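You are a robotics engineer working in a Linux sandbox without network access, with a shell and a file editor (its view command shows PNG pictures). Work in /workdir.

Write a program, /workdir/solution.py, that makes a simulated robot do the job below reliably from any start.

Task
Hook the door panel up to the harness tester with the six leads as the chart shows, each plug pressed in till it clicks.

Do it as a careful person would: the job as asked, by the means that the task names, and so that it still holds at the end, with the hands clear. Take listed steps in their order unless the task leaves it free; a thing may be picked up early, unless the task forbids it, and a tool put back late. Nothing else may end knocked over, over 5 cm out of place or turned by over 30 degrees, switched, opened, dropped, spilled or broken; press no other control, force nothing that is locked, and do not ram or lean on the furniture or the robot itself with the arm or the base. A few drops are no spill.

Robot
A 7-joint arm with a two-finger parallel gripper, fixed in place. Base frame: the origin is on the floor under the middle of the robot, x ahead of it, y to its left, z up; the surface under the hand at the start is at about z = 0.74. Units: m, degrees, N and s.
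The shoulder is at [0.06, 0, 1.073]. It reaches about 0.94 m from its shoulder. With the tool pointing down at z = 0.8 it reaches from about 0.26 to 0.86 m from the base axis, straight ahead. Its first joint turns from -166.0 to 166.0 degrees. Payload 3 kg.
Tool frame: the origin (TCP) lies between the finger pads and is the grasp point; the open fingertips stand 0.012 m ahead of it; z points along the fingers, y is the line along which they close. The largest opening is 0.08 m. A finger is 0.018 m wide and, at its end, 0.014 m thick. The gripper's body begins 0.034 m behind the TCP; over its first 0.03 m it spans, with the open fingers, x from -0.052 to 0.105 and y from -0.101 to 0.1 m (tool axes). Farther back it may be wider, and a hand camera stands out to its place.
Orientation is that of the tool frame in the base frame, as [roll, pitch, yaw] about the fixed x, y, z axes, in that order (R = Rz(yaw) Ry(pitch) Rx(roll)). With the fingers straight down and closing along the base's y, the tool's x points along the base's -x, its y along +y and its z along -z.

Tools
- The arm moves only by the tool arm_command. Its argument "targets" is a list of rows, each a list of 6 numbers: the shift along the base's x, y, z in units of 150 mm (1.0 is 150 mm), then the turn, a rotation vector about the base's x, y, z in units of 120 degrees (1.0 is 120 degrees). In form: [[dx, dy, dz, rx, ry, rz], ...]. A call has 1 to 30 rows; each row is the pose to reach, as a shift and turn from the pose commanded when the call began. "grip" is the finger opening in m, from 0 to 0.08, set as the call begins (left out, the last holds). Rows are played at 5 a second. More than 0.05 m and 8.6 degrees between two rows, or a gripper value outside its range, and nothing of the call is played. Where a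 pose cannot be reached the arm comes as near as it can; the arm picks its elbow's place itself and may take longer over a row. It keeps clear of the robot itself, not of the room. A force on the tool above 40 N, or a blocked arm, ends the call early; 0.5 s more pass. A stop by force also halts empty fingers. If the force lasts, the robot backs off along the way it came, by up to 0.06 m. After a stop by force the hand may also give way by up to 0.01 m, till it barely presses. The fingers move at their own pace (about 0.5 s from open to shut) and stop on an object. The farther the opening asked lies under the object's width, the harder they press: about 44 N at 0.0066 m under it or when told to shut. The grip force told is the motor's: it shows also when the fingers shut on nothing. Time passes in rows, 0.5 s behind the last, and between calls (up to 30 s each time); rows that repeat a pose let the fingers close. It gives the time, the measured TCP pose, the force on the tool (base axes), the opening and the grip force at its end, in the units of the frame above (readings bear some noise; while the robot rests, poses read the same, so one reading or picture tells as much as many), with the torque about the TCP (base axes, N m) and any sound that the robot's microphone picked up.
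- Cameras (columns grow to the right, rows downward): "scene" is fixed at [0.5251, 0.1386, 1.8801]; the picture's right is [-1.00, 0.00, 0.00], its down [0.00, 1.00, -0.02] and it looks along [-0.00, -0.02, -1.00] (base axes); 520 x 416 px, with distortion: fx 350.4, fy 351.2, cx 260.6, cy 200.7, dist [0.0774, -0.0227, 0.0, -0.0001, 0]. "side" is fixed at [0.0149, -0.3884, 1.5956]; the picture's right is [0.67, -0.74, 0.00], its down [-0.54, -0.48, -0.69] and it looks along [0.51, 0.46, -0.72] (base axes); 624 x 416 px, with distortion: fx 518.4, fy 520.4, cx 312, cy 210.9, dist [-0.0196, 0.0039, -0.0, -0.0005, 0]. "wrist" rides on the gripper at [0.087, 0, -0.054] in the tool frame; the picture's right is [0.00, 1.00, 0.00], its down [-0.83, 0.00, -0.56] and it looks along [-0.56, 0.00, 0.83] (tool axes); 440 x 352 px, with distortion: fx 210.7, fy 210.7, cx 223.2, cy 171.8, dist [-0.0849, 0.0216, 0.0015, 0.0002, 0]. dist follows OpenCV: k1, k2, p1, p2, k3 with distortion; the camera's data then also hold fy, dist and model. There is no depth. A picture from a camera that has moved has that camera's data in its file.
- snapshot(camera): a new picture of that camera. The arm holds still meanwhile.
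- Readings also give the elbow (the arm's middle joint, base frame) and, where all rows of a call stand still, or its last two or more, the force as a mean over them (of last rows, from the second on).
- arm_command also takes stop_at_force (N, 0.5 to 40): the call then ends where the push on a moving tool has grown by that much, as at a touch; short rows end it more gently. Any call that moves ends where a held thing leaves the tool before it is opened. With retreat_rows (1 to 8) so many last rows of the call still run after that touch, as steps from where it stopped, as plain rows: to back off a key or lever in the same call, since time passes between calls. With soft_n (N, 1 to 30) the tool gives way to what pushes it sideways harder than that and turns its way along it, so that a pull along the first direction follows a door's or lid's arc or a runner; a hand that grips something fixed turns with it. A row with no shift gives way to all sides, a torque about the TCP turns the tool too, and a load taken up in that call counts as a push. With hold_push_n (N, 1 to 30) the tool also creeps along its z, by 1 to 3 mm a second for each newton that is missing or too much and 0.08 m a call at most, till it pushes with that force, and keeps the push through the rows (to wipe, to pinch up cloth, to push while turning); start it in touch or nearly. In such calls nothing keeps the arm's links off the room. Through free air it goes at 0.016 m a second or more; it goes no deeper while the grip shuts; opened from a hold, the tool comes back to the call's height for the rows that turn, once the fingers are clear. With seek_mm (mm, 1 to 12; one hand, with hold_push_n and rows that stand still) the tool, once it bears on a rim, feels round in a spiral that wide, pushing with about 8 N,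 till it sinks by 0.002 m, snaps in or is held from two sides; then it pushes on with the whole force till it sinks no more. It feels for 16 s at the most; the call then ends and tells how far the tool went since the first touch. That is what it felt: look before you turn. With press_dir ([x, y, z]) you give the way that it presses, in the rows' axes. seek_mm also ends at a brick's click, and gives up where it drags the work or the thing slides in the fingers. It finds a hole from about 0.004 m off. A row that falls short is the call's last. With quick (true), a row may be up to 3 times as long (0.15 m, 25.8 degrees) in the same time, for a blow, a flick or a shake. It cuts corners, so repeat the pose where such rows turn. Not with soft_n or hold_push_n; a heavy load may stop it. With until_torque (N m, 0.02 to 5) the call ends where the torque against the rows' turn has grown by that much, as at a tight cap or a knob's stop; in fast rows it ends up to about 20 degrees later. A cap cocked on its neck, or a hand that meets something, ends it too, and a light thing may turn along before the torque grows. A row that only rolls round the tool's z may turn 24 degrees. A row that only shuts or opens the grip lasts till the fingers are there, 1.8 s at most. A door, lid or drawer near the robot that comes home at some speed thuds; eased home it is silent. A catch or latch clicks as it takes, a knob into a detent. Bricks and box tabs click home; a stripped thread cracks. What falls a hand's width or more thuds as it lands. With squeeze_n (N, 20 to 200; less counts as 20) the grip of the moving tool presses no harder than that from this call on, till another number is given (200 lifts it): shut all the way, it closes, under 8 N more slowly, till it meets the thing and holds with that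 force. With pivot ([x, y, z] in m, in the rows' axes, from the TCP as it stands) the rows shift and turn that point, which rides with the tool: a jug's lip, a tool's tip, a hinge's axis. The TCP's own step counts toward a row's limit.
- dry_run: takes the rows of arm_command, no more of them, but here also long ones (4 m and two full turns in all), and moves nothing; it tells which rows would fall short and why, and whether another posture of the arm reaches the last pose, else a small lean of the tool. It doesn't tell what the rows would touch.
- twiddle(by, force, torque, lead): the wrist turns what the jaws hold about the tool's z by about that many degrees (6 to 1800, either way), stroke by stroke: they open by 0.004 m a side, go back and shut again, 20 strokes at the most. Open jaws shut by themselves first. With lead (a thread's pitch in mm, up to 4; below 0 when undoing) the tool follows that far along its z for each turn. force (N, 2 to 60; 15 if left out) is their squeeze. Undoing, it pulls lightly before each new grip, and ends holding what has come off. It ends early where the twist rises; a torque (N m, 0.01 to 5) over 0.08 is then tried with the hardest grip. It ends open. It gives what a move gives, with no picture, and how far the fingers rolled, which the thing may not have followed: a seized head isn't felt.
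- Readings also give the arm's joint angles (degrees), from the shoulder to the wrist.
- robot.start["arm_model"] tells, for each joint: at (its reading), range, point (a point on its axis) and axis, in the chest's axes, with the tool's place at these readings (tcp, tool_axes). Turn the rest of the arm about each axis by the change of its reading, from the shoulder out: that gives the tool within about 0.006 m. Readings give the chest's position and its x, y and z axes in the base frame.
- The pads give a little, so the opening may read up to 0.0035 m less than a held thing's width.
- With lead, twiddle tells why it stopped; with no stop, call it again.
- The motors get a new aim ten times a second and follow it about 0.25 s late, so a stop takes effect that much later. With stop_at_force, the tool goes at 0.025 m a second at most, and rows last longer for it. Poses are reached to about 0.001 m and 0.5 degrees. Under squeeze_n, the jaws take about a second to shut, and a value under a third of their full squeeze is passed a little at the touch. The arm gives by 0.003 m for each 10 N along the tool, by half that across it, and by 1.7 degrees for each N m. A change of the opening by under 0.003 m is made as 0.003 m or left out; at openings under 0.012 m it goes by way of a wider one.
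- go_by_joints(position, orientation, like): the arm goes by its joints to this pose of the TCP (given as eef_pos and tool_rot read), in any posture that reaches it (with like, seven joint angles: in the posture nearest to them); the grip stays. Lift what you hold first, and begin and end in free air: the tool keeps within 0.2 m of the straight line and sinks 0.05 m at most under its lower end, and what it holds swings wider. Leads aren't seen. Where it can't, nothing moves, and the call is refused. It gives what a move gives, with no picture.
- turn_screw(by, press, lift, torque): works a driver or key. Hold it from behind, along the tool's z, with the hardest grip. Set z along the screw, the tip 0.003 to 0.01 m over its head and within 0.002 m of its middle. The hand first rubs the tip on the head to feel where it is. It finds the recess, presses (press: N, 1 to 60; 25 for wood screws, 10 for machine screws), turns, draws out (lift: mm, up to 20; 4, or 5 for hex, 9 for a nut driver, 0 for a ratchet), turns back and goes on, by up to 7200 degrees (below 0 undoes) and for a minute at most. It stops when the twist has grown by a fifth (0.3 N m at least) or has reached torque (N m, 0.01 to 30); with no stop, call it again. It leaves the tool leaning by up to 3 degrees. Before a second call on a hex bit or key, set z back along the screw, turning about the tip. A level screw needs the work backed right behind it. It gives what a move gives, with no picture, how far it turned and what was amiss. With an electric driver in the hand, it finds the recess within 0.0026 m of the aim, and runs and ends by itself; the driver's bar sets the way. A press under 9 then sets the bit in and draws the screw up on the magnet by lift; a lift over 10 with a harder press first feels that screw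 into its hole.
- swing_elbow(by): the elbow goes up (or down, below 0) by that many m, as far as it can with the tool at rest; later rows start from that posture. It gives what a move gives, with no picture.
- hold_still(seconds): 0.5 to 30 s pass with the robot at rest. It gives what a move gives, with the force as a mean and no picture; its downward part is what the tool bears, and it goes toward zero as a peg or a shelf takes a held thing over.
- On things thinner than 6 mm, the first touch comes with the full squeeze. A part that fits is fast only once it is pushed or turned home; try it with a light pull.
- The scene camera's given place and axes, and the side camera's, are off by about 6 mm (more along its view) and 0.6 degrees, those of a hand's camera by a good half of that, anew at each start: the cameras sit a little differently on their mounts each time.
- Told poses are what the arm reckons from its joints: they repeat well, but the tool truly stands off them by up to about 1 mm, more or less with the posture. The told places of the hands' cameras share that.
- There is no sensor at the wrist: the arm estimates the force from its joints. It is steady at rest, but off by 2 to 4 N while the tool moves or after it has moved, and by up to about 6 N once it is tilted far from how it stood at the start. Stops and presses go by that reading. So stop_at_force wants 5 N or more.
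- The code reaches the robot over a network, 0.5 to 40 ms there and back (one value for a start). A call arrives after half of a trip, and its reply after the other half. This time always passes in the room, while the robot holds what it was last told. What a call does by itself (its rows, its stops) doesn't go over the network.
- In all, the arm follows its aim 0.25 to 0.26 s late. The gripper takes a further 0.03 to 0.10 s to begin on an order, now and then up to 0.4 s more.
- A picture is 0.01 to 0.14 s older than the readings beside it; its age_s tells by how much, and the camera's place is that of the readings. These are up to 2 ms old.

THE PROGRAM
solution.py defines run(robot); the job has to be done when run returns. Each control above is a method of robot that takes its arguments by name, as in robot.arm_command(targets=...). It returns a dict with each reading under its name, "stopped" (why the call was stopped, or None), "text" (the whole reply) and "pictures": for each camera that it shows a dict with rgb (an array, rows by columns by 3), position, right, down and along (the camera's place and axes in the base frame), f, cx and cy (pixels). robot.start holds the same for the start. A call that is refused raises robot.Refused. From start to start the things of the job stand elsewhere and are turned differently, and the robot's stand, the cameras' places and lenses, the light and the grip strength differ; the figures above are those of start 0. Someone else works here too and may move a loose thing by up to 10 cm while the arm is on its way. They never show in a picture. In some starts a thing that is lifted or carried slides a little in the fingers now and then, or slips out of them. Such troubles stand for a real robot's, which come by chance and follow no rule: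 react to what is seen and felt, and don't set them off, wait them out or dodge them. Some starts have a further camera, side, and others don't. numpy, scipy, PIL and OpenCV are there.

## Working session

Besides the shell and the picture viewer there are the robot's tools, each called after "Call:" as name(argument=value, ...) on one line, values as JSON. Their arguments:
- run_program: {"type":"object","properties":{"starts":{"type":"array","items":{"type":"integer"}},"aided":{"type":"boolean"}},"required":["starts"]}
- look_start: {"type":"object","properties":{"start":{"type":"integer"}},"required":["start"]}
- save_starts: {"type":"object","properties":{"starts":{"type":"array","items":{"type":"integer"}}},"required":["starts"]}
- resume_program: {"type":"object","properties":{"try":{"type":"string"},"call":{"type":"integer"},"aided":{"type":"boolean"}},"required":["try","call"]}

Start 0 reads:
clock: 0.0
eef_pos: [0.3851, 0.3471, 1.0816]
tool_rot: [179.9, 0.0, 179.8]
contact_force: [0.0, 0.0, 0.0]
torque: [0.0, 0.0, 0.0]
opening: 0.08
finger_force: 0.0
joint angles: [46.8, -12.8, 0.1, 131.3, 0.1, 61.4, 46.9]
elbow: [0.0669, 0.0082, 1.3989]
chest position: [0.0001, 0.0002, 1.0729]
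chest axes: [[1.0, -0.0004, 0.0], [0.0004, 1.0, 0.0], [0.0, 0.0, 1.0]]
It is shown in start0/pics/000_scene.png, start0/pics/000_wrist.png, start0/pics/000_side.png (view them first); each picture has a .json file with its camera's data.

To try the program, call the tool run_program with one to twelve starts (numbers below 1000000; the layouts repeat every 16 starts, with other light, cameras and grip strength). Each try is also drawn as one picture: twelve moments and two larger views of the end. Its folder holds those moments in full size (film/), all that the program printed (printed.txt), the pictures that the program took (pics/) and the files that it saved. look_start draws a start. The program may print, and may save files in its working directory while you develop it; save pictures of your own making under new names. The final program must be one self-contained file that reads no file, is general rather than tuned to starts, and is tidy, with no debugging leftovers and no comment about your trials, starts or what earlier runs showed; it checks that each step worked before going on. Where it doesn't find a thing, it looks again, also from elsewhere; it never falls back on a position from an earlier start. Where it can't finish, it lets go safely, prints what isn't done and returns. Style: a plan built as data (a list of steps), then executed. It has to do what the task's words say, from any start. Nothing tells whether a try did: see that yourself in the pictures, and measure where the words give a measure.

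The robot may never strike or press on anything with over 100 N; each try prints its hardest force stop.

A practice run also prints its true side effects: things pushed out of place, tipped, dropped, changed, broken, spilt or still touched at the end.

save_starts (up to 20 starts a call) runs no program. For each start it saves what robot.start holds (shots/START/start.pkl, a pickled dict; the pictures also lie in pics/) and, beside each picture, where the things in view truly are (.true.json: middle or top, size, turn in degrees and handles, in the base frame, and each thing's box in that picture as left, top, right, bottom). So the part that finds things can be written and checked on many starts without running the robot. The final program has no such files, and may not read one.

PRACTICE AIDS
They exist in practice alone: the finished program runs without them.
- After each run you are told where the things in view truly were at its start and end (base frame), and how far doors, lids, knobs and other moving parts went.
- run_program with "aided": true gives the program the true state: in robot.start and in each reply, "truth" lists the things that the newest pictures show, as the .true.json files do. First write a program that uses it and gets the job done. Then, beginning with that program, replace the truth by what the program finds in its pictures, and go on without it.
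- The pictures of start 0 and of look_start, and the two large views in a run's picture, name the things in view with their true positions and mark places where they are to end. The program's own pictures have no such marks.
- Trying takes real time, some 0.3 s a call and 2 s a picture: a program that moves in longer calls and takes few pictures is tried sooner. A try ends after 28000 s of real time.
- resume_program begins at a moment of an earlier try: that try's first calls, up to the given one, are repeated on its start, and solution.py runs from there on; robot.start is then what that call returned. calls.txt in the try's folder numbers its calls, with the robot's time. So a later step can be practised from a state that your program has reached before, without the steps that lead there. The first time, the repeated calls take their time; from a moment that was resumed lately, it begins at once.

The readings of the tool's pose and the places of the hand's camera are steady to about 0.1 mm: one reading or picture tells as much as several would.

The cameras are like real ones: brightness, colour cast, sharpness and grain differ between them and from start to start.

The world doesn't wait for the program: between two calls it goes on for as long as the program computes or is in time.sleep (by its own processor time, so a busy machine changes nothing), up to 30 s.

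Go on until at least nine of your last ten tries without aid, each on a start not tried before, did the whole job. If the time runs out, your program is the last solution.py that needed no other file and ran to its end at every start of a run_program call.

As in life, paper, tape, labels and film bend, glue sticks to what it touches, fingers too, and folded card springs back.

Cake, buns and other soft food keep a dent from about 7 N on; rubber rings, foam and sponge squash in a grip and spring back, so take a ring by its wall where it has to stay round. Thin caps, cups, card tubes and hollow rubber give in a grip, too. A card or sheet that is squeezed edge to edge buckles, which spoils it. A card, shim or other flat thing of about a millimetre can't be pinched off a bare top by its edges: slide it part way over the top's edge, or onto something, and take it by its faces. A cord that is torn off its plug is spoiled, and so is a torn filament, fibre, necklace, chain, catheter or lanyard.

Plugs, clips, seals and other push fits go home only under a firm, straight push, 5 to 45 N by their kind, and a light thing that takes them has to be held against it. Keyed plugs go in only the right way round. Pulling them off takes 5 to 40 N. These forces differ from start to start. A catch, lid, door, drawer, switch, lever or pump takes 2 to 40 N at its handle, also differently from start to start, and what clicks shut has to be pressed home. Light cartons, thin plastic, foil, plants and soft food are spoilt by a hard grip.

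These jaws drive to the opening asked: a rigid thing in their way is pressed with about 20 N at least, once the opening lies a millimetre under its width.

```bash
cd /workdir; ls -laR . | head -50; cat start0/pics/*.json; nproc; free -g; python3 -c "import cv2, scipy, numpy; print(cv2.__version__, scipy.__version__, numpy.__version__)"; pip list 2>/dev/null
```

```text
.:
total 16
drwxr-xr-x  4 agent agent 4096 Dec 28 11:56 .
drwxr-xr-x 22 root  root  4096 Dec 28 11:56 ..
drwxr-xr-x  2 agent agent 4096 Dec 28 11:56 pics
drwxr-xr-x  3 agent agent 4096 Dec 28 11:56 start0

./pics:
total 8
drwxr-xr-x 2 agent agent 4096 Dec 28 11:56 .
drwxr-xr-x 4 agent agent 4096 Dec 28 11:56 ..

./start0:
total 12
drwxr-xr-x 3 agent agent 4096 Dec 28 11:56 .
drwxr-xr-x 4 agent agent 4096 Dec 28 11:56 ..
drwxr-xr-x 2 agent agent 4096 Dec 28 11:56 pics

./start0/pics:
total 916
drwxr-xr-x 2 agent agent   4096 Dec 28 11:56 .
drwxr-xr-x 3 agent agent   4096 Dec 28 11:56 ..
-rw-r--r-- 1 agent agent    274 Jan  1  1970 000_scene.json
-rw-r--r-- 1 agent agent 293627 Jan  1  1970 000_scene.png
-rw-r--r-- 1 agent agent    276 Jan  1  1970 000_side.json
-rw-r--r-- 1 agent agent 406686 Jan  1  1970 000_side.png
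-rw-r--r-- 1 agent agent    272 Jan  1  1970 000_wrist.json
-rw-r--r-- 1 agent agent 212140 Jan  1  1970 000_wrist.png
{"position": [0.5251, 0.1386, 1.8801], "right": [-1.0, 0.0004, 0.0006], "down": [0.0004, 0.9997, -0.0247], "along": [-0.0006, -0.0247, -0.9997], "f": 350.4, "cx": 260.6, "cy": 200.7, "fy": 351.2, "dist": [0.0774, -0.0227, 0.0, -0.0001, 0], "model": "radial", "age_s": 0.063}{"position": [0.0149, -0.3884, 1.5956], "right": [0.6696, -0.7427, 0.0], "down": [-0.5371, -0.4843, -0.6906], "along": [0.5129, 0.4625, -0.7232], "f": 518.4, "cx": 312.0, "cy": 210.9, "fy": 520.4, "dist": [-0.0196, 0.0039, -0.0, -0.0005, 0], "model": "radial", "age_s": 0.051}{"position": [0.2993, 0.3469, 1.1345], "right": [0.003, 1.0, 0.0027], "down": [0.8269, -0.0039, 0.5622], "along": [0.5622, 0.0006, -0.8269], "f": 210.7, "cx": 223.2, "cy": 171.8, "fy": 210.7, "dist": [-0.0849, 0.0216, 0.0015, 0.0002, 0], "model": "radial", "age_s": 0.029}2
               total        used        free      shared  buff/cache   available
Mem:               3           0           3           0           0           3
Swap:              0           0           0
4.12.0 1.16.1 2.3.5
```

View /workdir/start0/pics/000_scene.png

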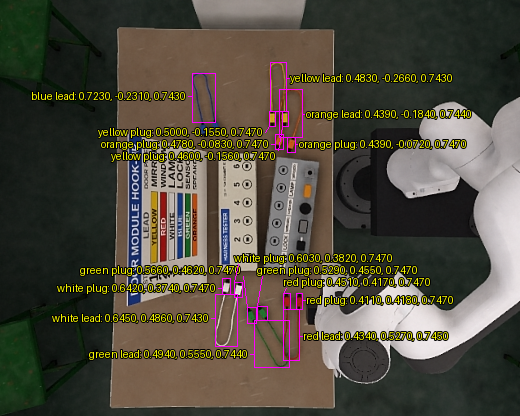

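View /workdir/start0/pics/000_wrist.png

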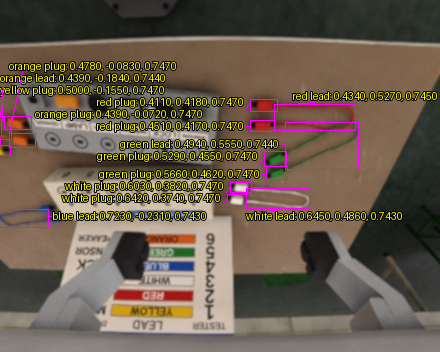

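View /workdir/start0/pics/000_side.png

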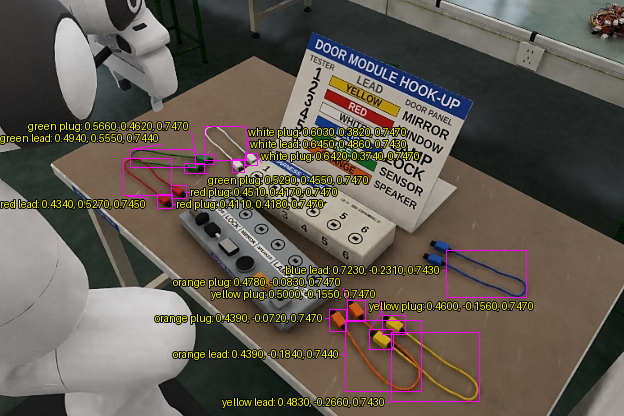

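Call:
save_starts(starts=[0,1,2,3,4,5,6,7,8,9,10,11,12,13,14,15])

```text
shots/0: start.pkl, pics/000_scene.true.json, pics/000_wrist.true.json, pics/000_side.true.json
shots/1: start.pkl, pics/000_scene.true.json, pics/000_wrist.true.json, pics/000_side.true.json
shots/2: start.pkl, pics/000_scene.true.json, pics/000_wrist.true.json, pics/000_side.true.json
shots/3: start.pkl, pics/000_scene.true.json, pics/000_wrist.true.json, pics/000_side.true.json
shots/4: start.pkl, pics/000_scene.true.json, pics/000_wrist.true.json, pics/000_side.true.json
shots/5: start.pkl, pics/000_scene.true.json, pics/000_wrist.true.json, pics/000_side.true.json
shots/6: start.pkl, pics/000_scene.true.json, pics/000_wrist.true.json, pics/000_side.true.json
shots/7: start.pkl, pics/000_scene.true.json, pics/000_wrist.true.json, pics/000_side.true.json
shots/8: start.pkl, pics/000_scene.true.json, pics/000_wrist.true.json, pics/000_side.true.json
shots/9: start.pkl, pics/000_scene.true.json, pics/000_wrist.true.json, pics/000_side.true.json
shots/10: start.pkl, pics/000_scene.true.json, pics/000_wrist.true.json, pics/000_side.true.json
shots/11: start.pkl, pics/000_scene.true.json, pics/000_wrist.true.json, pics/000_side.true.json
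shots/12: start.pkl, pics/000_scene.true.json, pics/000_wrist.true.json, pics/000_side.true.json
shots/13: start.pkl, pics/000_scene.true.json, pics/000_wrist.true.json, pics/000_side.true.json
shots/14: start.pkl, pics/000_scene.true.json, pics/000_wrist.true.json, pics/000_side.true.json
shots/15: start.pkl, pics/000_scene.true.json, pics/000_wrist.true.json, pics/000_side.true.json
```

```bash
cd /workdir; ls -R shots/0; cat shots/0/pics/000_scene.true.json; echo; python3 -c "
import pickle
d=pickle.load(open('shots/0/start.pkl','rb'))
for k,v in d.items():
    if k=='pictures':
        for c,p in v.items():
            print(c,{a:(b if a!='rgb' else b.shape) for a,b in p.items()})
    else: print(k,v)
"
```

```text
shots/0:
pics
start.pkl

shots/0/pics:
000_scene.json
000_scene.png
000_scene.true.json
000_side.json
000_side.png
000_side.true.json
000_wrist.json
000_wrist.png
000_wrist.true.json
{"time_s": 0.0, "things": [{"name": "red lead", "centre": [0.434, 0.527, 0.745], "corners": [[0.412, 0.444, 0.748], [0.45, 0.444, 0.747], [0.451, 0.593, 0.747], [0.42, 0.594, 0.749]], "top_z": 0.749, "box": [283, 309, 299, 360]}, {"name": "red plug", "centre": [0.411, 0.418, 0.747], "size": [0.015, 0.018, 0.039], "yaw": 69.0, "tilt": 90, "foot_top_z": [0.74, 0.755], "box": [296, 293, 302, 309]}, {"name": "red plug", "centre": [0.451, 0.417, 0.747], "size": [0.015, 0.018, 0.039], "yaw": -1.0, "tilt": 90, "foot_top_z": [0.74, 0.755], "box": [283, 293, 290, 309]}, {"name": "green lead", "centre": [0.494, 0.555, 0.744], "corners": [[0.515, 0.477, 0.747], [0.554, 0.486, 0.747], [0.474, 0.624, 0.742], [0.447, 0.606, 0.743]], "top_z": 0.748, "box": [254, 320, 289, 367]}, {"name": "green plug", "centre": [0.529, 0.455, 0.747], "size": [0.015, 0.018, 0.039], "yaw": -42.0, "tilt": 90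, "foot_top_z": [0.74, 0.755], "box": [257, 306, 267, 320]}, {"name": "green plug", "centre": [0.566, 0.462, 0.747], "size": [0.015, 0.018, 0.039], "yaw": 117.0, "tilt": 90, "foot_top_z": [0.74, 0.755], "box": [247, 307, 256, 323]}, {"name": "white lead", "centre": [0.645, 0.486, 0.743], "corners": [[0.648, 0.4, 0.747], [0.673, 0.553, 0.742], [0.646, 0.56, 0.742], [0.609, 0.408, 0.747]], "top_z": 0.748, "box": [215, 294, 237, 346]}, {"name": "white plug", "centre": [0.603, 0.382, 0.747], "size": [0.015, 0.018, 0.039], "yaw": -175.0, "tilt": 90, "foot_top_z": [0.74, 0.755], "box": [234, 282, 242, 297]}, {"name": "white plug", "centre": [0.642, 0.374, 0.747], "size": [0.015, 0.018, 0.039], "yaw": -60.0, "tilt": 90, "foot_top_z": [0.74, 0.755], "box": [222, 278, 230, 294]}, {"name": "yellow lead", "centre": [0.483, -0.266, 0.743], "corners": [[0.471, -0.337, 0.742], [0.502, -0.334, 0.742], [0.5, -0.181, 0.747], [0.46, -0.182, 0.747]], "top_z": 0.748, "box": [270, 62, 286, 111]}, {"name": "yellow plug", "centre": [0.46, -0.156, 0.747], "size": [0.015, 0.018, 0.039], "yaw": 95.0, "tilt": 90, "foot_top_z": [0.74, 0.755], "box": [282, 111, 288, 126]}, {"name": "yellow plug", "centre": [0.5, -0.155, 0.747], "size": [0.015, 0.018, 0.039], "yaw": -156.0, "tilt": 90, "foot_top_z": [0.74, 0.755], "box": [269, 111, 275, 126]}, {"name": "orange lead", "centre": [0.439, -0.184, 0.744], "corners": [[0.455, -0.247, 0.746], [0.47, -0.109, 0.748], [0.432, -0.097, 0.747], [0.411, -0.244, 0.742]], "top_z": 0.748, "box": [279, 89, 302, 137]}, {"name": "orange plug", "centre": [0.439, -0.072, 0.747], "size": [0.015, 0.018, 0.039], "yaw": 70.0, "tilt": 90, "foot_top_z": [0.74, 0.755], "box": [287, 137, 295, 152]}, {"name": "orange plug", "centre": [0.478, -0.083, 0.747], "size": [0.015, 0.018,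 0.039], "yaw": 105.0, "tilt": 90, "foot_top_z": [0.74, 0.755], "box": [275, 134, 283, 149]}, {"name": "blue lead", "centre": [0.723, -0.231, 0.743], "corners": [[0.72, -0.301, 0.742], [0.755, -0.295, 0.742], [0.724, -0.144, 0.747], [0.685, -0.153, 0.747]], "top_z": 0.748, "box": [192, 73, 215, 122]}]}
stopped None
text clock: 0.0
eef_pos: [0.3851, 0.3471, 1.0816]
tool_rot: [179.9, 0.0, 179.8]
contact_force: [0.0, 0.0, 0.0]
torque: [0.0, 0.0, 0.0]
opening: 0.08
finger_force: 0.0
joint angles: [46.8, -12.8, 0.1, 131.3, 0.1, 61.4, 46.9]
elbow: [0.0669, 0.0082, 1.3989]
chest position: [0.0001, 0.0002, 1.0729]
chest axes: [[1.0, -0.0004, 0.0], [0.0004, 1.0, 0.0], [0.0, 0.0, 1.0]]
clock 0.0
eef_pos [0.3851, 0.3471, 1.0816]
tool_rot [179.9, 0.0, 179.8]
contact_force [0.0, 0.0, 0.0]
torque [0.0, 0.0, 0.0]
opening 0.08
finger_force 0.0
joint angles [46.8, -12.8, 0.1, 131.3, 0.1, 61.4, 46.9]
elbow [0.0669, 0.0082, 1.3989]
chest position [0.0001, 0.0002, 1.0729]
chest axes [[1.0, -0.0004, 0.0], [0.0004, 1.0, 0.0], [0.0, 0.0, 1.0]]
scene {'position': array([0.5251, 0.1386, 1.8801]), 'right': array([-1.e+00,  4.e-04,  6.e-04]), 'down': array([ 4.000e-04,  9.997e-01, -2.470e-02]), 'along': array([-6.000e-04, -2.470e-02, -9.997e-01]), 'f': 350.4, 'cx': 260.6, 'cy': 200.7, 'fy': 351.2, 'dist': array([ 0.0774, -0.0227,  0.    , -0.0001,  0.    ]), 'model': 'radial', 'age_s': 0.063, 'rgb': (416, 520, 3)}
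wrist {'position': array([0.2993, 0.3469, 1.1345]), 'right': array([0.003 , 1.    , 0.0027]), 'down': array([ 0.8269, -0.0039,  0.5622]), 'along': array([ 5.622e-01,  6.000e-04, -8.269e-01]), 'f': 210.7, 'cx': 223.2, 'cy': 171.8, 'fy': 210.7, 'dist': array([-0.0849,  0.0216,  0.0015,  0.0002,  0.    ]), 'model': 'radial', 'age_s': 0.029, 'rgb': (352, 440, 3)}
side {'position': array([ 0.0149, -0.3884,  1.5956]), 'right': array([ 0.6696, -0.7427,  0.    ]), 'down': array([-0.5371, -0.4843, -0.6906]), 'along': array([ 0.5129,  0.4625, -0.7232]), 'f': 518.4, 'cx': 312.0, 'cy': 210.9, 'fy': 520.4, 'dist': array([-0.0196,  0.0039, -0.    , -0.0005,  0.    ]), 'model': 'radial', 'age_s': 0.051, 'rgb': (416, 624, 3)}
arm_model {'at': [46.8, -12.82, 0.05, 131.34, 0.08, 61.38, 46.94], 'range': [[-164.0, 164.0], [-99.0, 99.0], [-164.0, 164.0], [6.0, 174.0], [-164.0, 164.0], [-33.0, 179.0], [-209.0, 119.0]], 'point': [[0.06, 0.0, 0.0], [0.06, 0.0, 0.0], [0.012, -0.0511, 0.3081], [0.067, 0.0076, 0.3264], [0.3247, 0.2825, 0.2156], [0.3247, 0.2825, 0.2156], [0.385, 0.3468, 0.1087]], 'axis': [[0.0, 0.0, 1.0], [-0.7289, 0.6846, 0.0], [-0.1519, -0.1617, 0.9751], [-0.7295, 0.6839, -0.0002], [0.601, 0.6409, -0.4775], [-0.7291, 0.6845, 0.0011], [0.0004, 0.002, -1.0]], 'slides': [False, False, False, False, False, False, False], 'tcp': [0.3851, 0.347, 0.0087], 'tool_axes': [[-1.0, 0.0023, -0.0004], [0.0023, 1.0, 0.002], [0.0004, 0.002, -1.0]]}
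```

```bash
cd /workdir; mkdir -p v; cat > mont.py <<'E'
import sys, cv2, numpy as np
def mont(files, out, cols, scale=1.0, crop=None):
    ims=[]
    for f in files:
        im=cv2.imread(f) if isinstance(f,str) else f
        if crop: im=im[crop[1]:crop[3],crop[0]:crop[2]]
        im=cv2.resize(im,None,fx=scale,fy=scale,interpolation=cv2.INTER_CUBIC)
        ims.append(im)
    h=max(i.shape[0] for i in ims); w=max(i.shape[1] for i in ims)
    rows=(len(ims)+cols-1)//cols
    M=np.zeros((rows*h,cols*w,3),np.uint8)
    for k,i in enumerate(ims):
        M[k//cols*h:k//cols*h+i.shape[0],k%cols*w:k%cols*w+i.shape[1]]=i
    cv2.imwrite(out,M)
E
python3 -c "
from mont import *
mont([f'shots/{i}/pics/000_scene.png' for i in range(16)],'v/scenes.png',4,0.9)
mont([f'shots/{i}/pics/000_side.png' for i in range(16)],'v/sides.png',4,0.8)
mont([f'shots/0/pics/000_side.png'],'v/side0.png',1,2.5)
mont([f'shots/0/pics/000_scene.png'],'v/scene0.png',1,3,(90,10,380,416))
"
```

```text
(no output)
```

View /workdir/v/scenes.png

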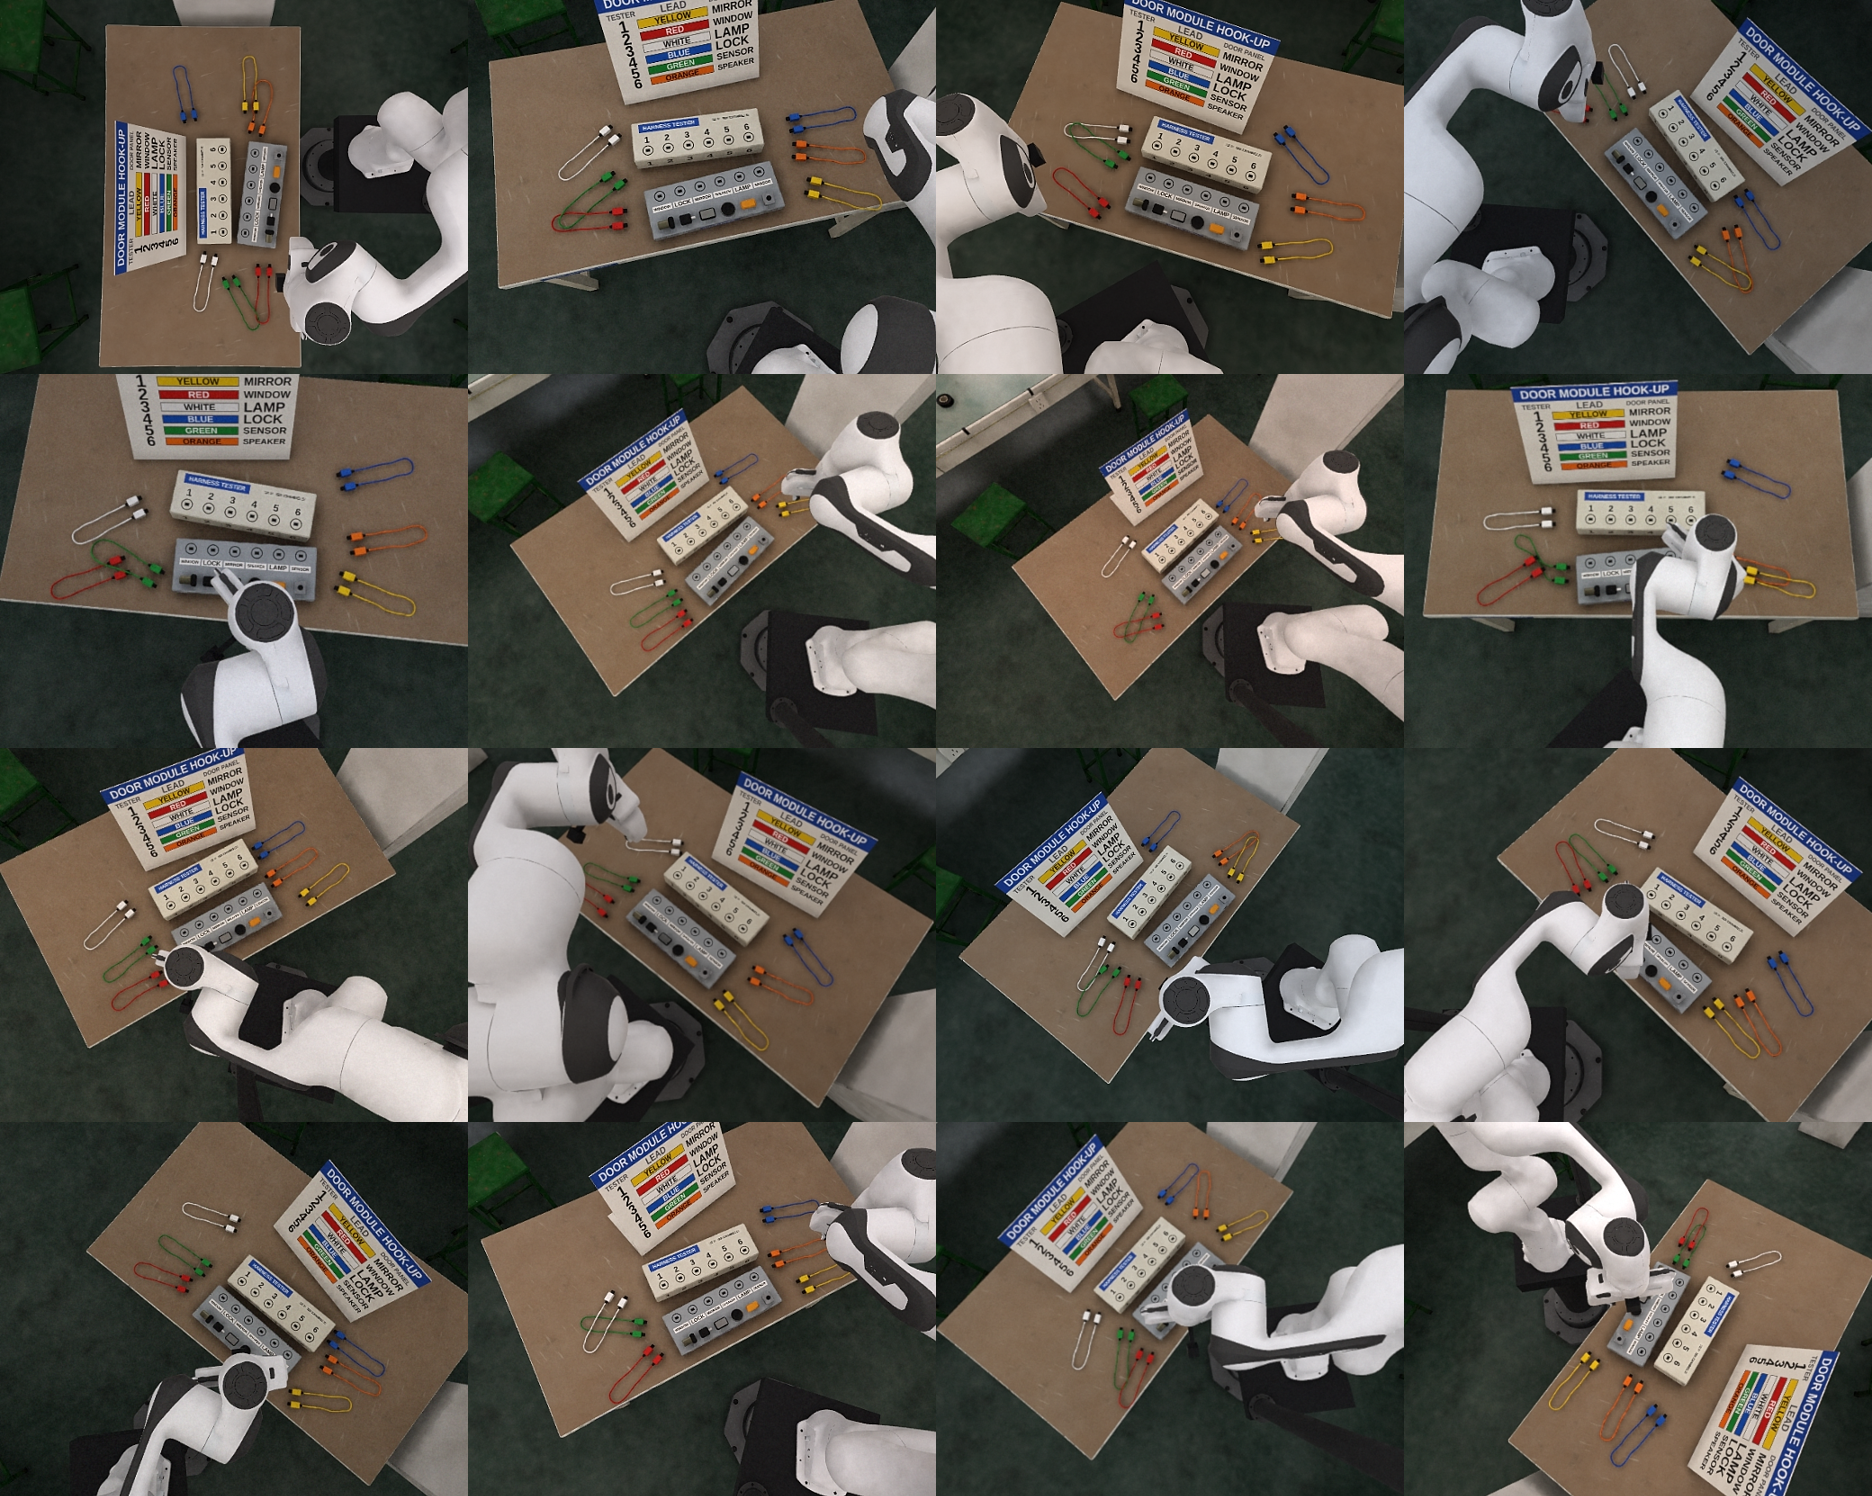

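View /workdir/v/side0.png

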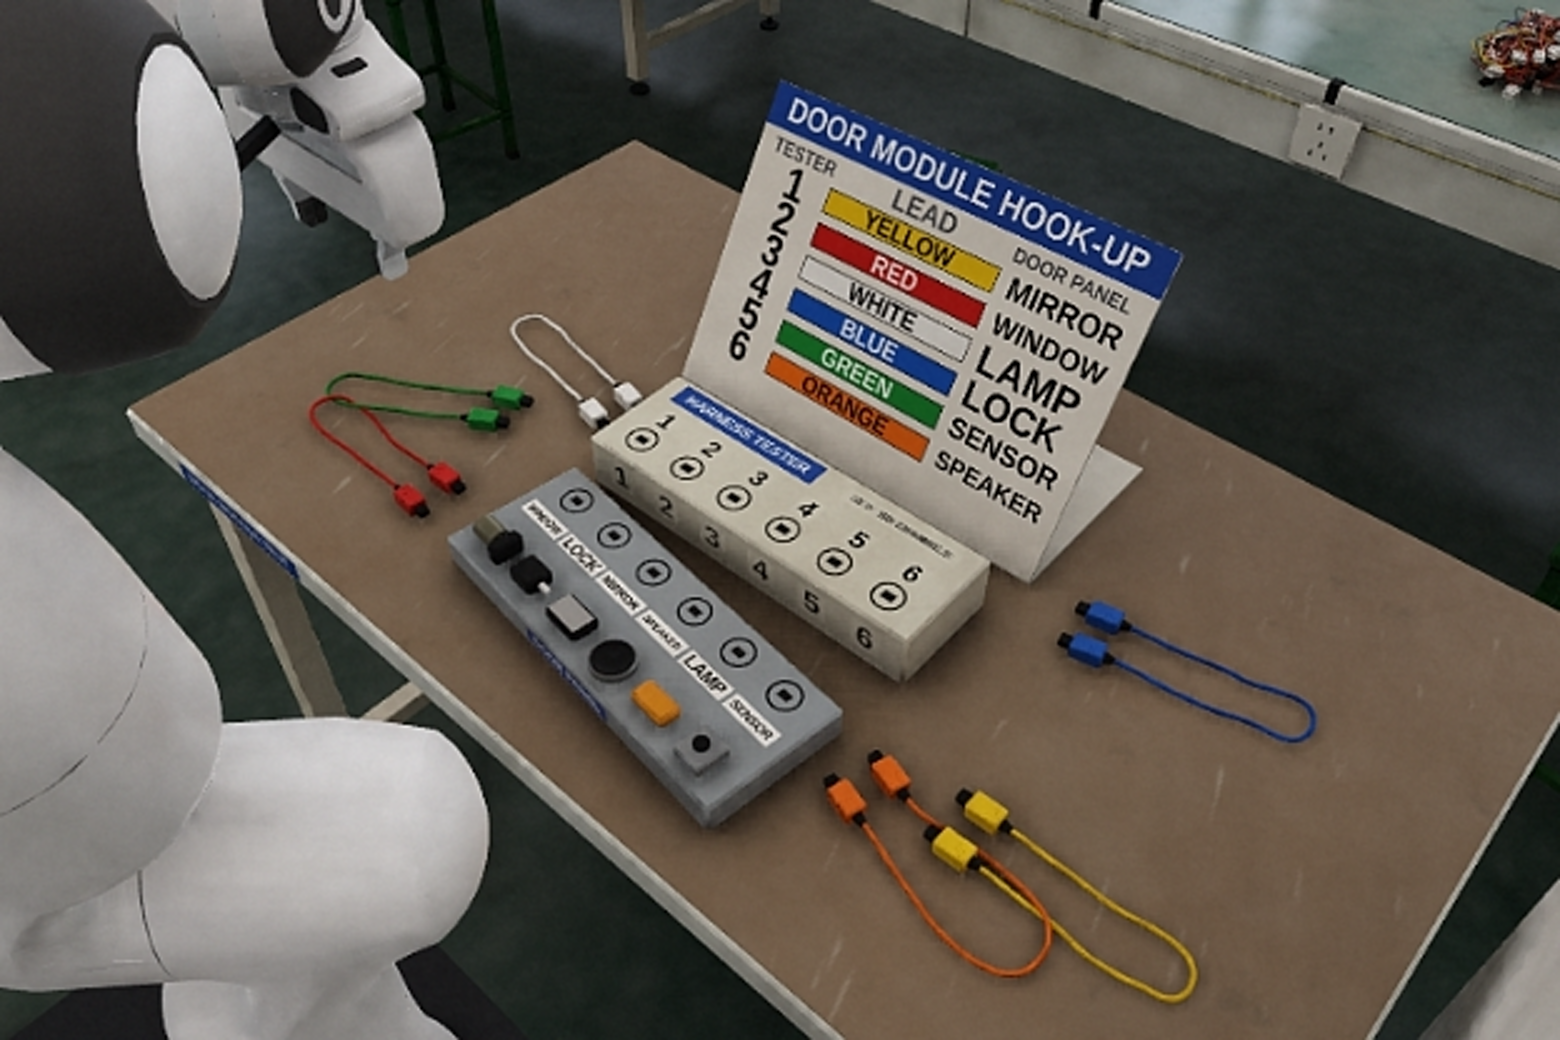

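View /workdir/v/scene0.png

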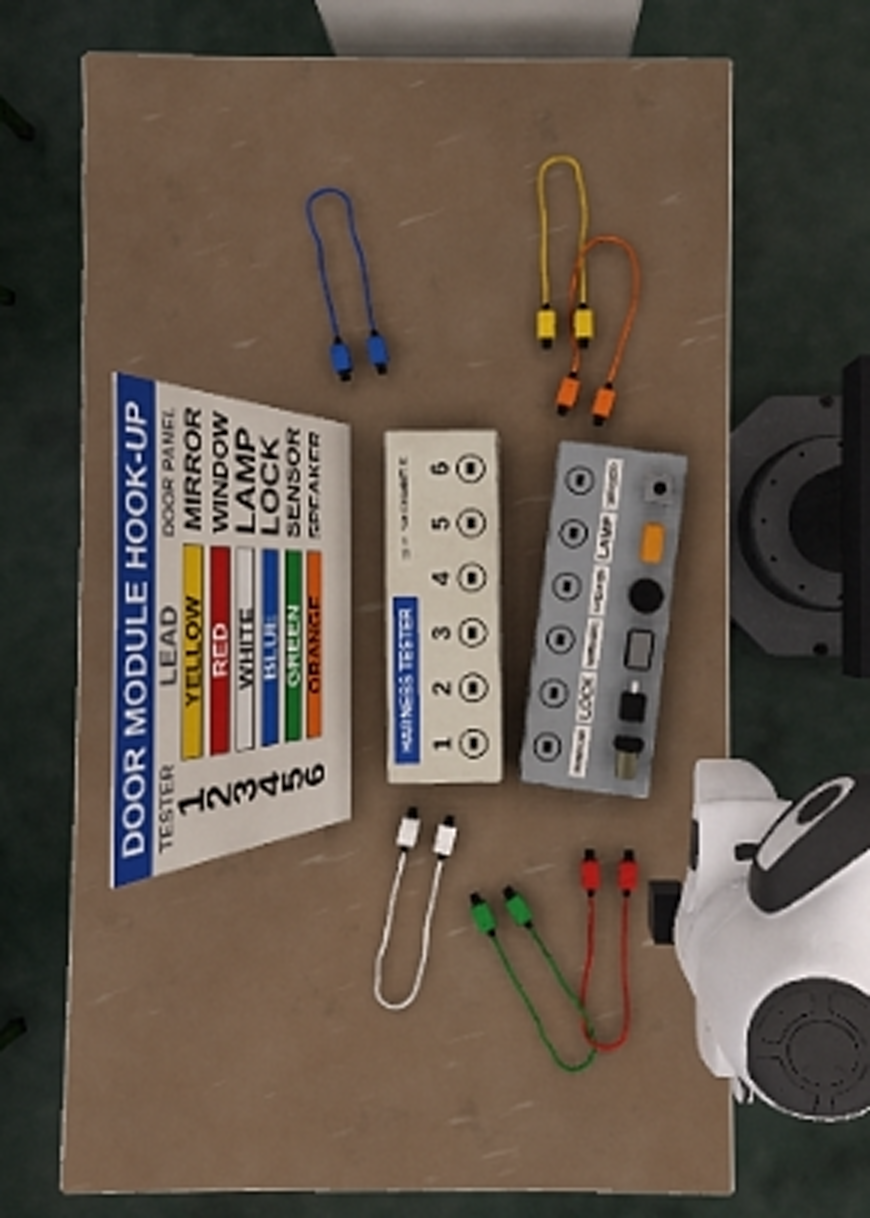

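View /workdir/v/sides.png

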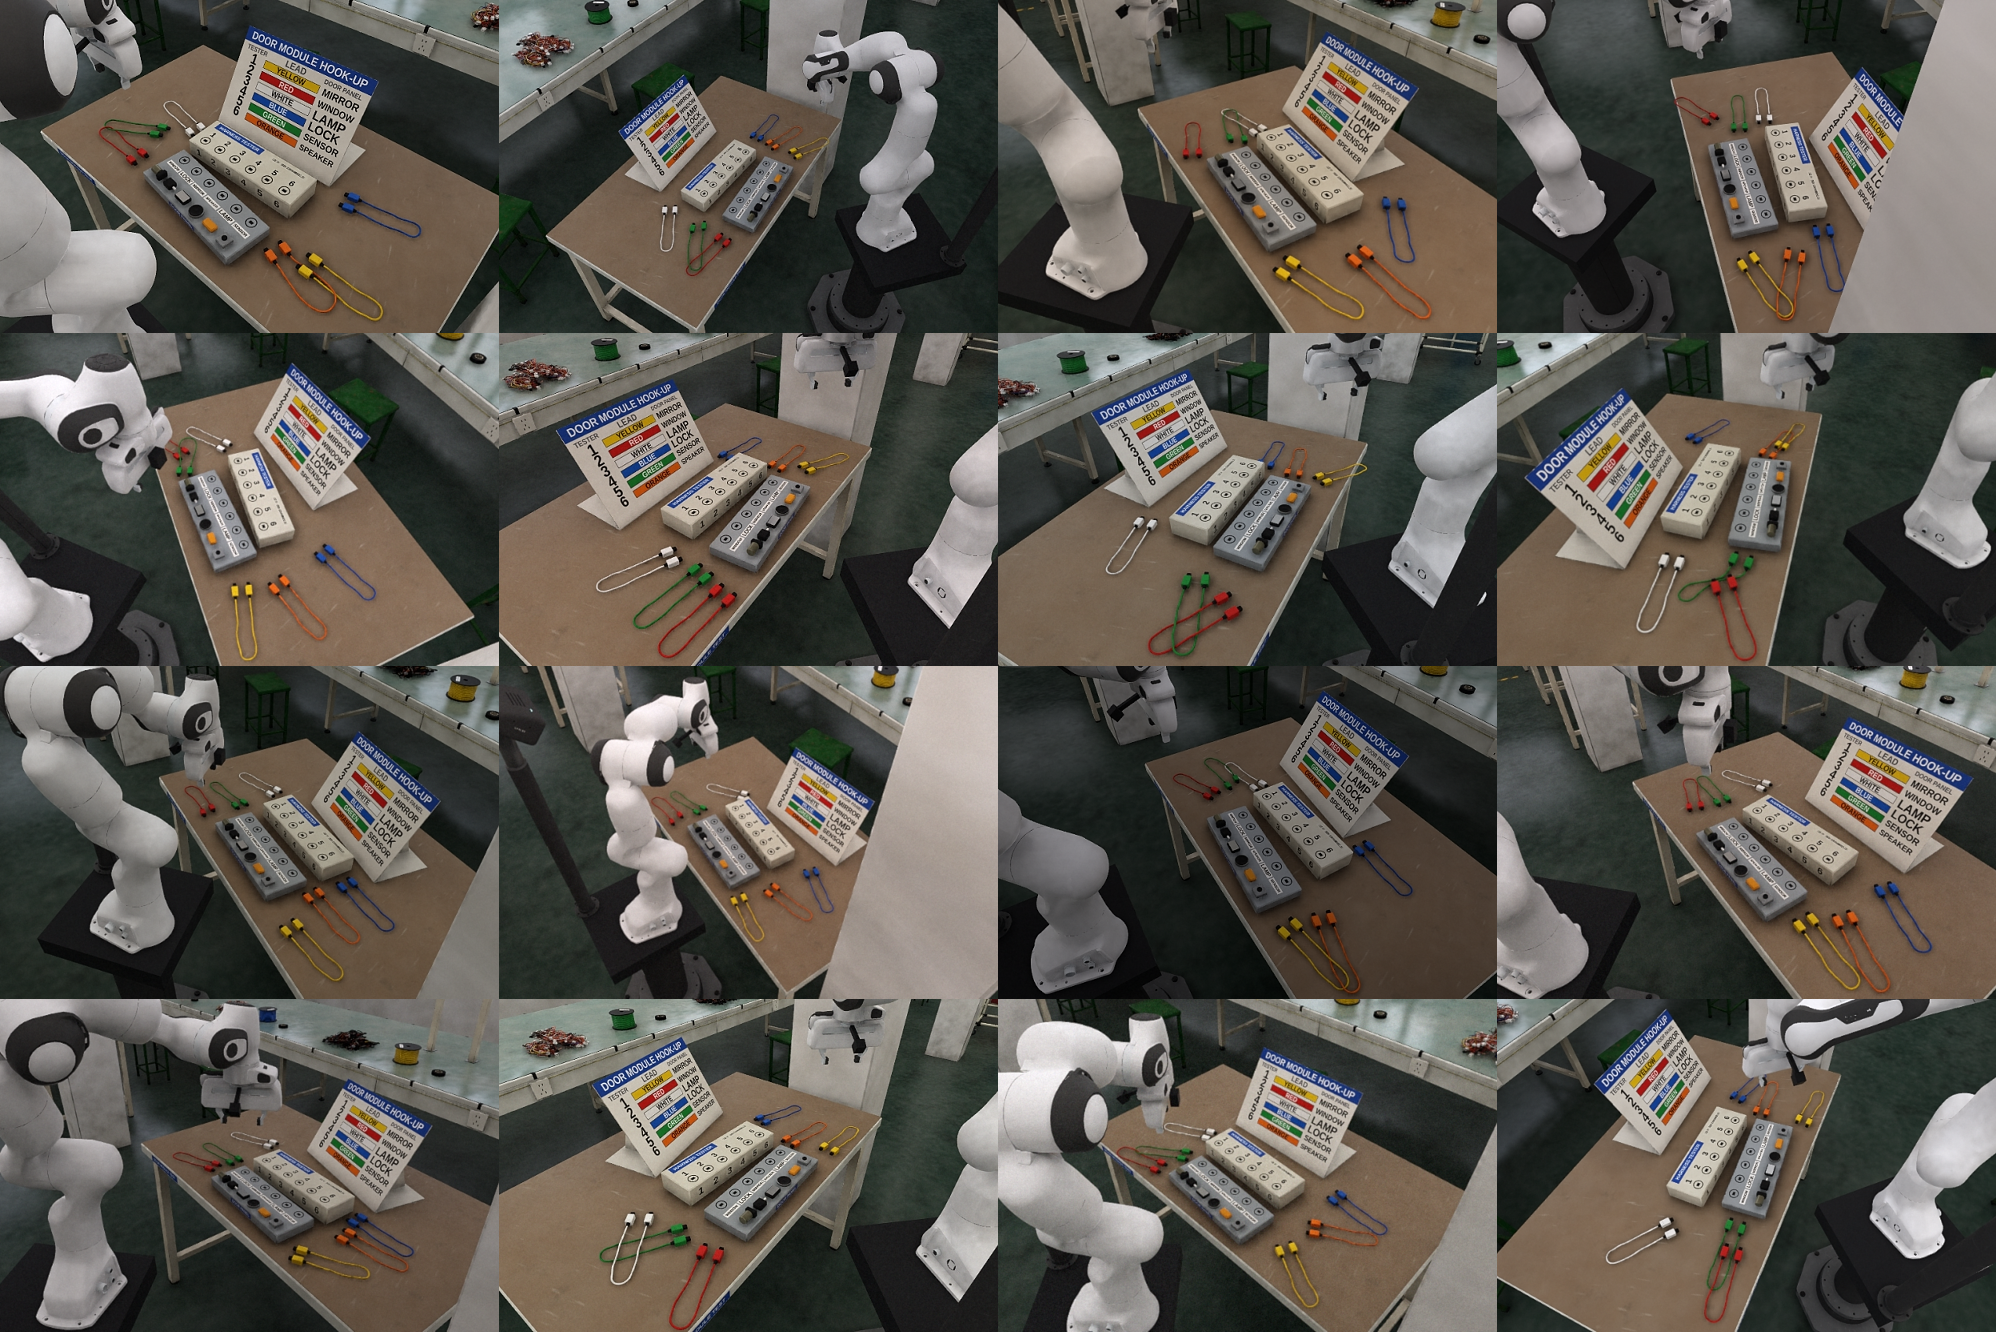

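```bash
cd /workdir; python3 -c "
import json,pickle
import numpy as np
for s in range(16):
    T={}
    for c in ['scene','side','wrist']:
        for t in json.load(open(f'shots/{s}/pics/000_{c}.true.json'))['things']:
            T[(t['name'],tuple(t['centre']))]=t
    d=pickle.load(open(f'shots/{s}/start.pkl','rb'))
    print(s,d['eef_pos'],d['tool_rot'],d['chest position'],d['joint angles'], 'scene',d['pictures']['scene']['position'],d['pictures']['scene']['along'])
    print('   ',sorted(set(k[0] for k in T if 'plug' not in k[0] and 'lead' not in k[0])), ' '.join(f'{k[0][0]}({k[1][0]:.2f},{k[1][1]:.2f},{k[1][2]:.3f})' for k in sorted(T) if 'plug' in k[0]))
"
```

```text
0 [0.3851, 0.3471, 1.0816] [179.9, 0.0, 179.8] [0.0001, 0.0002, 1.0729] [46.8, -12.8, 0.1, 131.3, 0.1, 61.4, 46.9] scene [0.5251 0.1386 1.8801] [-6.000e-04 -2.470e-02 -9.997e-01]
    [] g(0.53,0.46,0.747) g(0.57,0.46,0.747) o(0.44,-0.07,0.747) o(0.48,-0.08,0.747) r(0.41,0.42,0.747) r(0.45,0.42,0.747) w(0.60,0.38,0.747) w(0.64,0.37,0.747) y(0.46,-0.16,0.747) y(0.50,-0.15,0.747)
1 [0.1253, -0.5212, 1.0024] [180.0, 0.0, -180.0] [0.0002, -0.0002, 1.0729] [-81.5, 0.9, -1.3, 128.3, 0.0, 50.8, -82.9] scene [ 0.29   -0.0135  1.7721] [ 0.1766 -0.276  -0.9448]
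    [] g(0.68,-0.18,0.747) g(0.73,-0.18,0.747) o(0.30,-0.52,0.747) o(0.32,-0.56,0.747) r(0.61,-0.08,0.747) r(0.64,-0.11,0.748) w(0.78,-0.28,0.747) w(0.82,-0.29,0.747) y(0.22,-0.44,0.747) y(0.24,-0.48,0.747)
2 [0.0072, 0.4668, 1.0793] [180.0, 0.1, -179.9] [0.0001, -0.0, 1.0729] [49.1, -19.3, 44.1, 132.1, 14.9, 62.8, 84.6] scene [0.1576 0.1146 1.8454] [ 0.1354  0.2469 -0.9595]
    [] g(0.17,0.53,0.747) g(0.22,0.53,0.747) o(0.58,0.15,0.747) o(0.61,0.18,0.747) r(0.07,0.41,0.747) r(0.10,0.43,0.747) w(0.24,0.58,0.748) w(0.26,0.61,0.747) y(0.43,0.07,0.747) y(0.45,0.11,0.747)
3 [0.2322, 0.4846, 1.1002] [179.9, 0.1, -180.0] [-0.0, 0.0001, 1.0729] [69.2, -7.0, 1.2, 122.3, 0.1, 64.5, 70.4] scene [0.3779 0.1784 1.8112] [-0.012   0.1455 -0.9893]
    [] g(0.27,0.54,0.747) g(0.30,0.56,0.747) o(0.66,0.18,0.747) o(0.69,0.19,0.747) r(0.17,0.52,0.747) r(0.18,0.56,0.747) w(0.33,0.62,0.747) w(0.36,0.64,0.747) y(0.56,0.09,0.747) y(0.58,0.12,0.747)
4 [0.2013, 0.3503, 1.0746] [180.0, 0.1, -179.9] [-0.0001, -0.0002, 1.073] [66.9, -30.4, 1.1, 148.2, 0.6, 62.2, 67.5] scene [0.1597 0.3447 1.8728] [ 0.1146  0.1403 -0.9834]
    [] g(0.08,0.60,0.747) g(0.11,0.61,0.747) o(0.54,0.32,0.747) o(0.56,0.35,0.747) r(0.04,0.66,0.747) r(0.05,0.70,0.747) w(0.17,0.76,0.747) w(0.18,0.80,0.747) y(0.45,0.27,0.747) y(0.48,0.29,0.747)
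5 [0.4503, 0.1944, 1.0878] [179.9, 0.0, -180.0] [-0.0001, 0.0001, 1.073] [26.0, -20.1, 0.4, 137.5, 0.2, 62.6, 26.4] scene [0.0695 0.4731 1.805 ] [ 0.2634  0.0286 -0.9643]
    [] g(0.16,0.56,0.747) g(0.19,0.59,0.747) o(0.58,0.28,0.747) o(0.61,0.30,0.747) r(0.09,0.52,0.747) r(0.12,0.55,0.747) w(0.23,0.64,0.747) w(0.26,0.65,0.747) y(0.55,0.18,0.747) y(0.59,0.20,0.747)
6 [0.3998, 0.0937, 1.0554] [-179.9, 0.1, -179.9] [-0.0, -0.0001, 1.0731] [16.1, -34.4, -0.7, 154.0, -0.5, 60.3, 15.8] scene [0.0421 0.4406 1.8072] [ 0.2836  0.0084 -0.9589]
    [] g(0.16,0.52,0.747) g(0.17,0.56,0.747) o(0.50,0.14,0.747) o(0.52,0.17,0.747) r(0.05,0.48,0.748) r(0.10,0.50,0.748) w(0.40,0.62,0.747) w(0.42,0.65,0.747) y(0.43,0.07,0.747) y(0.47,0.08,0.747)
7 [0.4226, 0.2385, 1.0424] [180.0, 0.0, -180.0] [0.0, -0.0001, 1.0731] [32.6, -17.6, 0.7, 142.2, 0.3, 55.4, 33.1] scene [0.1614 0.1508 2.1525] [ 0.167   0.1703 -0.9711]
    [] g(0.20,0.51,0.747) g(0.23,0.53,0.747) o(0.54,0.21,0.747) o(0.58,0.23,0.747) r(0.17,0.57,0.747) r(0.18,0.61,0.747) w(0.28,0.66,0.747) w(0.31,0.69,0.747) y(0.57,0.14,0.747) y(0.59,0.16,0.747)
8 [0.1, 0.3699, 1.0036] [-180.0, 0.0, -179.9] [0.0, -0.0001, 1.073] [76.1, -26.1, 7.9, 155.7, 4.5, 50.3, 80.3] scene [0.1163 0.2853 1.8392] [ 0.1159  0.0324 -0.9927]
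    [] g(0.12,0.57,0.747) g(0.14,0.60,0.747) o(0.45,0.22,0.747) o(0.48,0.25,0.747) r(0.02,0.49,0.747) r(0.04,0.53,0.747) w(0.21,0.68,0.747) w(0.23,0.71,0.747) y(0.42,0.09,0.747) y(0.44,0.12,0.747)
9 [0.4477, 0.3334, 1.0993] [-180.0, 0.0, 180.0] [0.0, 0.0, 1.0731] [39.6, -7.4, 1.1, 122.9, 0.1, 64.5, 40.5] scene [ 0.2107 -0.1295  1.7856] [ 0.2282  0.178  -0.9572]
    [] g(0.41,0.36,0.747) g(0.45,0.37,0.747) o(0.42,-0.15,0.747) o(0.46,-0.15,0.747) r(0.30,0.37,0.747) r(0.34,0.39,0.747) w(0.63,0.33,0.747) w(0.66,0.35,0.747) y(0.30,-0.11,0.747) y(0.34,-0.12,0.747)
10 [0.3908, 0.2876, 1.0782] [-180.0, 0.0, 179.9] [-0.0002, 0.0002, 1.073] [40.9, -19.2, 0.1, 138.0, 0.0, 61.1, 41.0] scene [0.4169 0.2888 1.816 ] [ 0.1302 -0.1709 -0.9767]
    [] g(0.61,0.35,0.747) g(0.66,0.37,0.748) o(0.56,-0.23,0.747) o(0.59,-0.24,0.747) r(0.53,0.34,0.747) r(0.56,0.35,0.747) w(0.69,0.29,0.747) w(0.73,0.30,0.747) y(0.46,-0.21,0.747) y(0.50,-0.21,0.747)
11 [0.3702, 0.3323, 1.1095] [180.0, 0.0, -180.0] [0.0001, 0.0001, 1.073] [45.9, -17.7, 0.9, 132.0, 0.3, 65.7, 46.6] scene [0.3945 0.0724 2.1615] [ 0.009   0.25   -0.9682]
    [] g(0.28,0.62,0.747) g(0.32,0.65,0.747) o(0.69,0.22,0.747) o(0.73,0.24,0.747) r(0.20,0.58,0.747) r(0.23,0.60,0.747) w(0.42,0.73,0.747) w(0.44,0.77,0.747) y(0.60,0.19,0.747) y(0.63,0.22,0.747)
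12 [0.3482, -0.3379, 1.0675] [180.0, 0.0, -180.0] [0.0001, 0.0, 1.0728] [2.6, -26.7, -48.2, 137.3, -22.1, 63.1, -31.9] scene [ 0.4068 -0.3243  1.8747] [ 0.1113 -0.0115 -0.9937]
    [] g(0.66,-0.24,0.747) g(0.69,-0.27,0.747) o(0.30,-0.62,0.747) o(0.33,-0.64,0.747) r(0.61,-0.18,0.747) r(0.65,-0.20,0.747) w(0.80,-0.36,0.747) w(0.84,-0.38,0.747) y(0.20,-0.50,0.747) y(0.24,-0.51,0.747)
13 [0.5078, 0.1647, 1.0363] [180.0, 0.0, 180.0] [-0.0, 0.0001, 1.0729] [19.6, -9.7, 0.5, 135.1, 0.1, 54.6, 20.1] scene [0.076  0.3953 1.7762] [ 0.2404  0.0765 -0.9677]
    [] g(0.17,0.63,0.747) g(0.21,0.64,0.747) o(0.53,0.27,0.747) o(0.56,0.29,0.747) r(0.12,0.55,0.747) r(0.14,0.58,0.747) w(0.26,0.71,0.748) w(0.26,0.76,0.748) y(0.47,0.15,0.747) y(0.50,0.18,0.747)
14 [0.1272, 0.3993, 1.0547] [179.9, 0.0, -179.9] [-0.0001, 0.0001, 1.0727] [78.6, -23.9, 1.8, 145.9, 0.8, 57.9, 79.7] scene [0.0077 0.4544 1.8058] [ 0.2219 -0.0292 -0.9746]
    [] g(0.13,0.57,0.747) g(0.14,0.61,0.747) o(0.55,0.24,0.747) o(0.56,0.28,0.747) r(0.05,0.52,0.747) r(0.07,0.55,0.747) w(0.21,0.69,0.747) w(0.23,0.72,0.747) y(0.45,0.19,0.747) y(0.48,0.20,0.747)
15 [0.4091, 0.2607, 1.051] [-180.0, -0.1, -179.9] [-0.0001, -0.0002, 1.0731] [34.9, -17.9, 1.7, 141.1, 0.7, 56.9, 36.2] scene [0.6954 0.2371 1.7716] [-0.3498  0.0637 -0.9347]
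    [] g(0.17,0.46,0.747) g(0.20,0.49,0.747) o(0.57,0.21,0.747) o(0.59,0.24,0.747) r(0.10,0.50,0.747) r(0.13,0.53,0.747) w(0.23,0.65,0.747) w(0.27,0.66,0.747) y(0.47,0.09,0.747) y(0.50,0.12,0.747)
```

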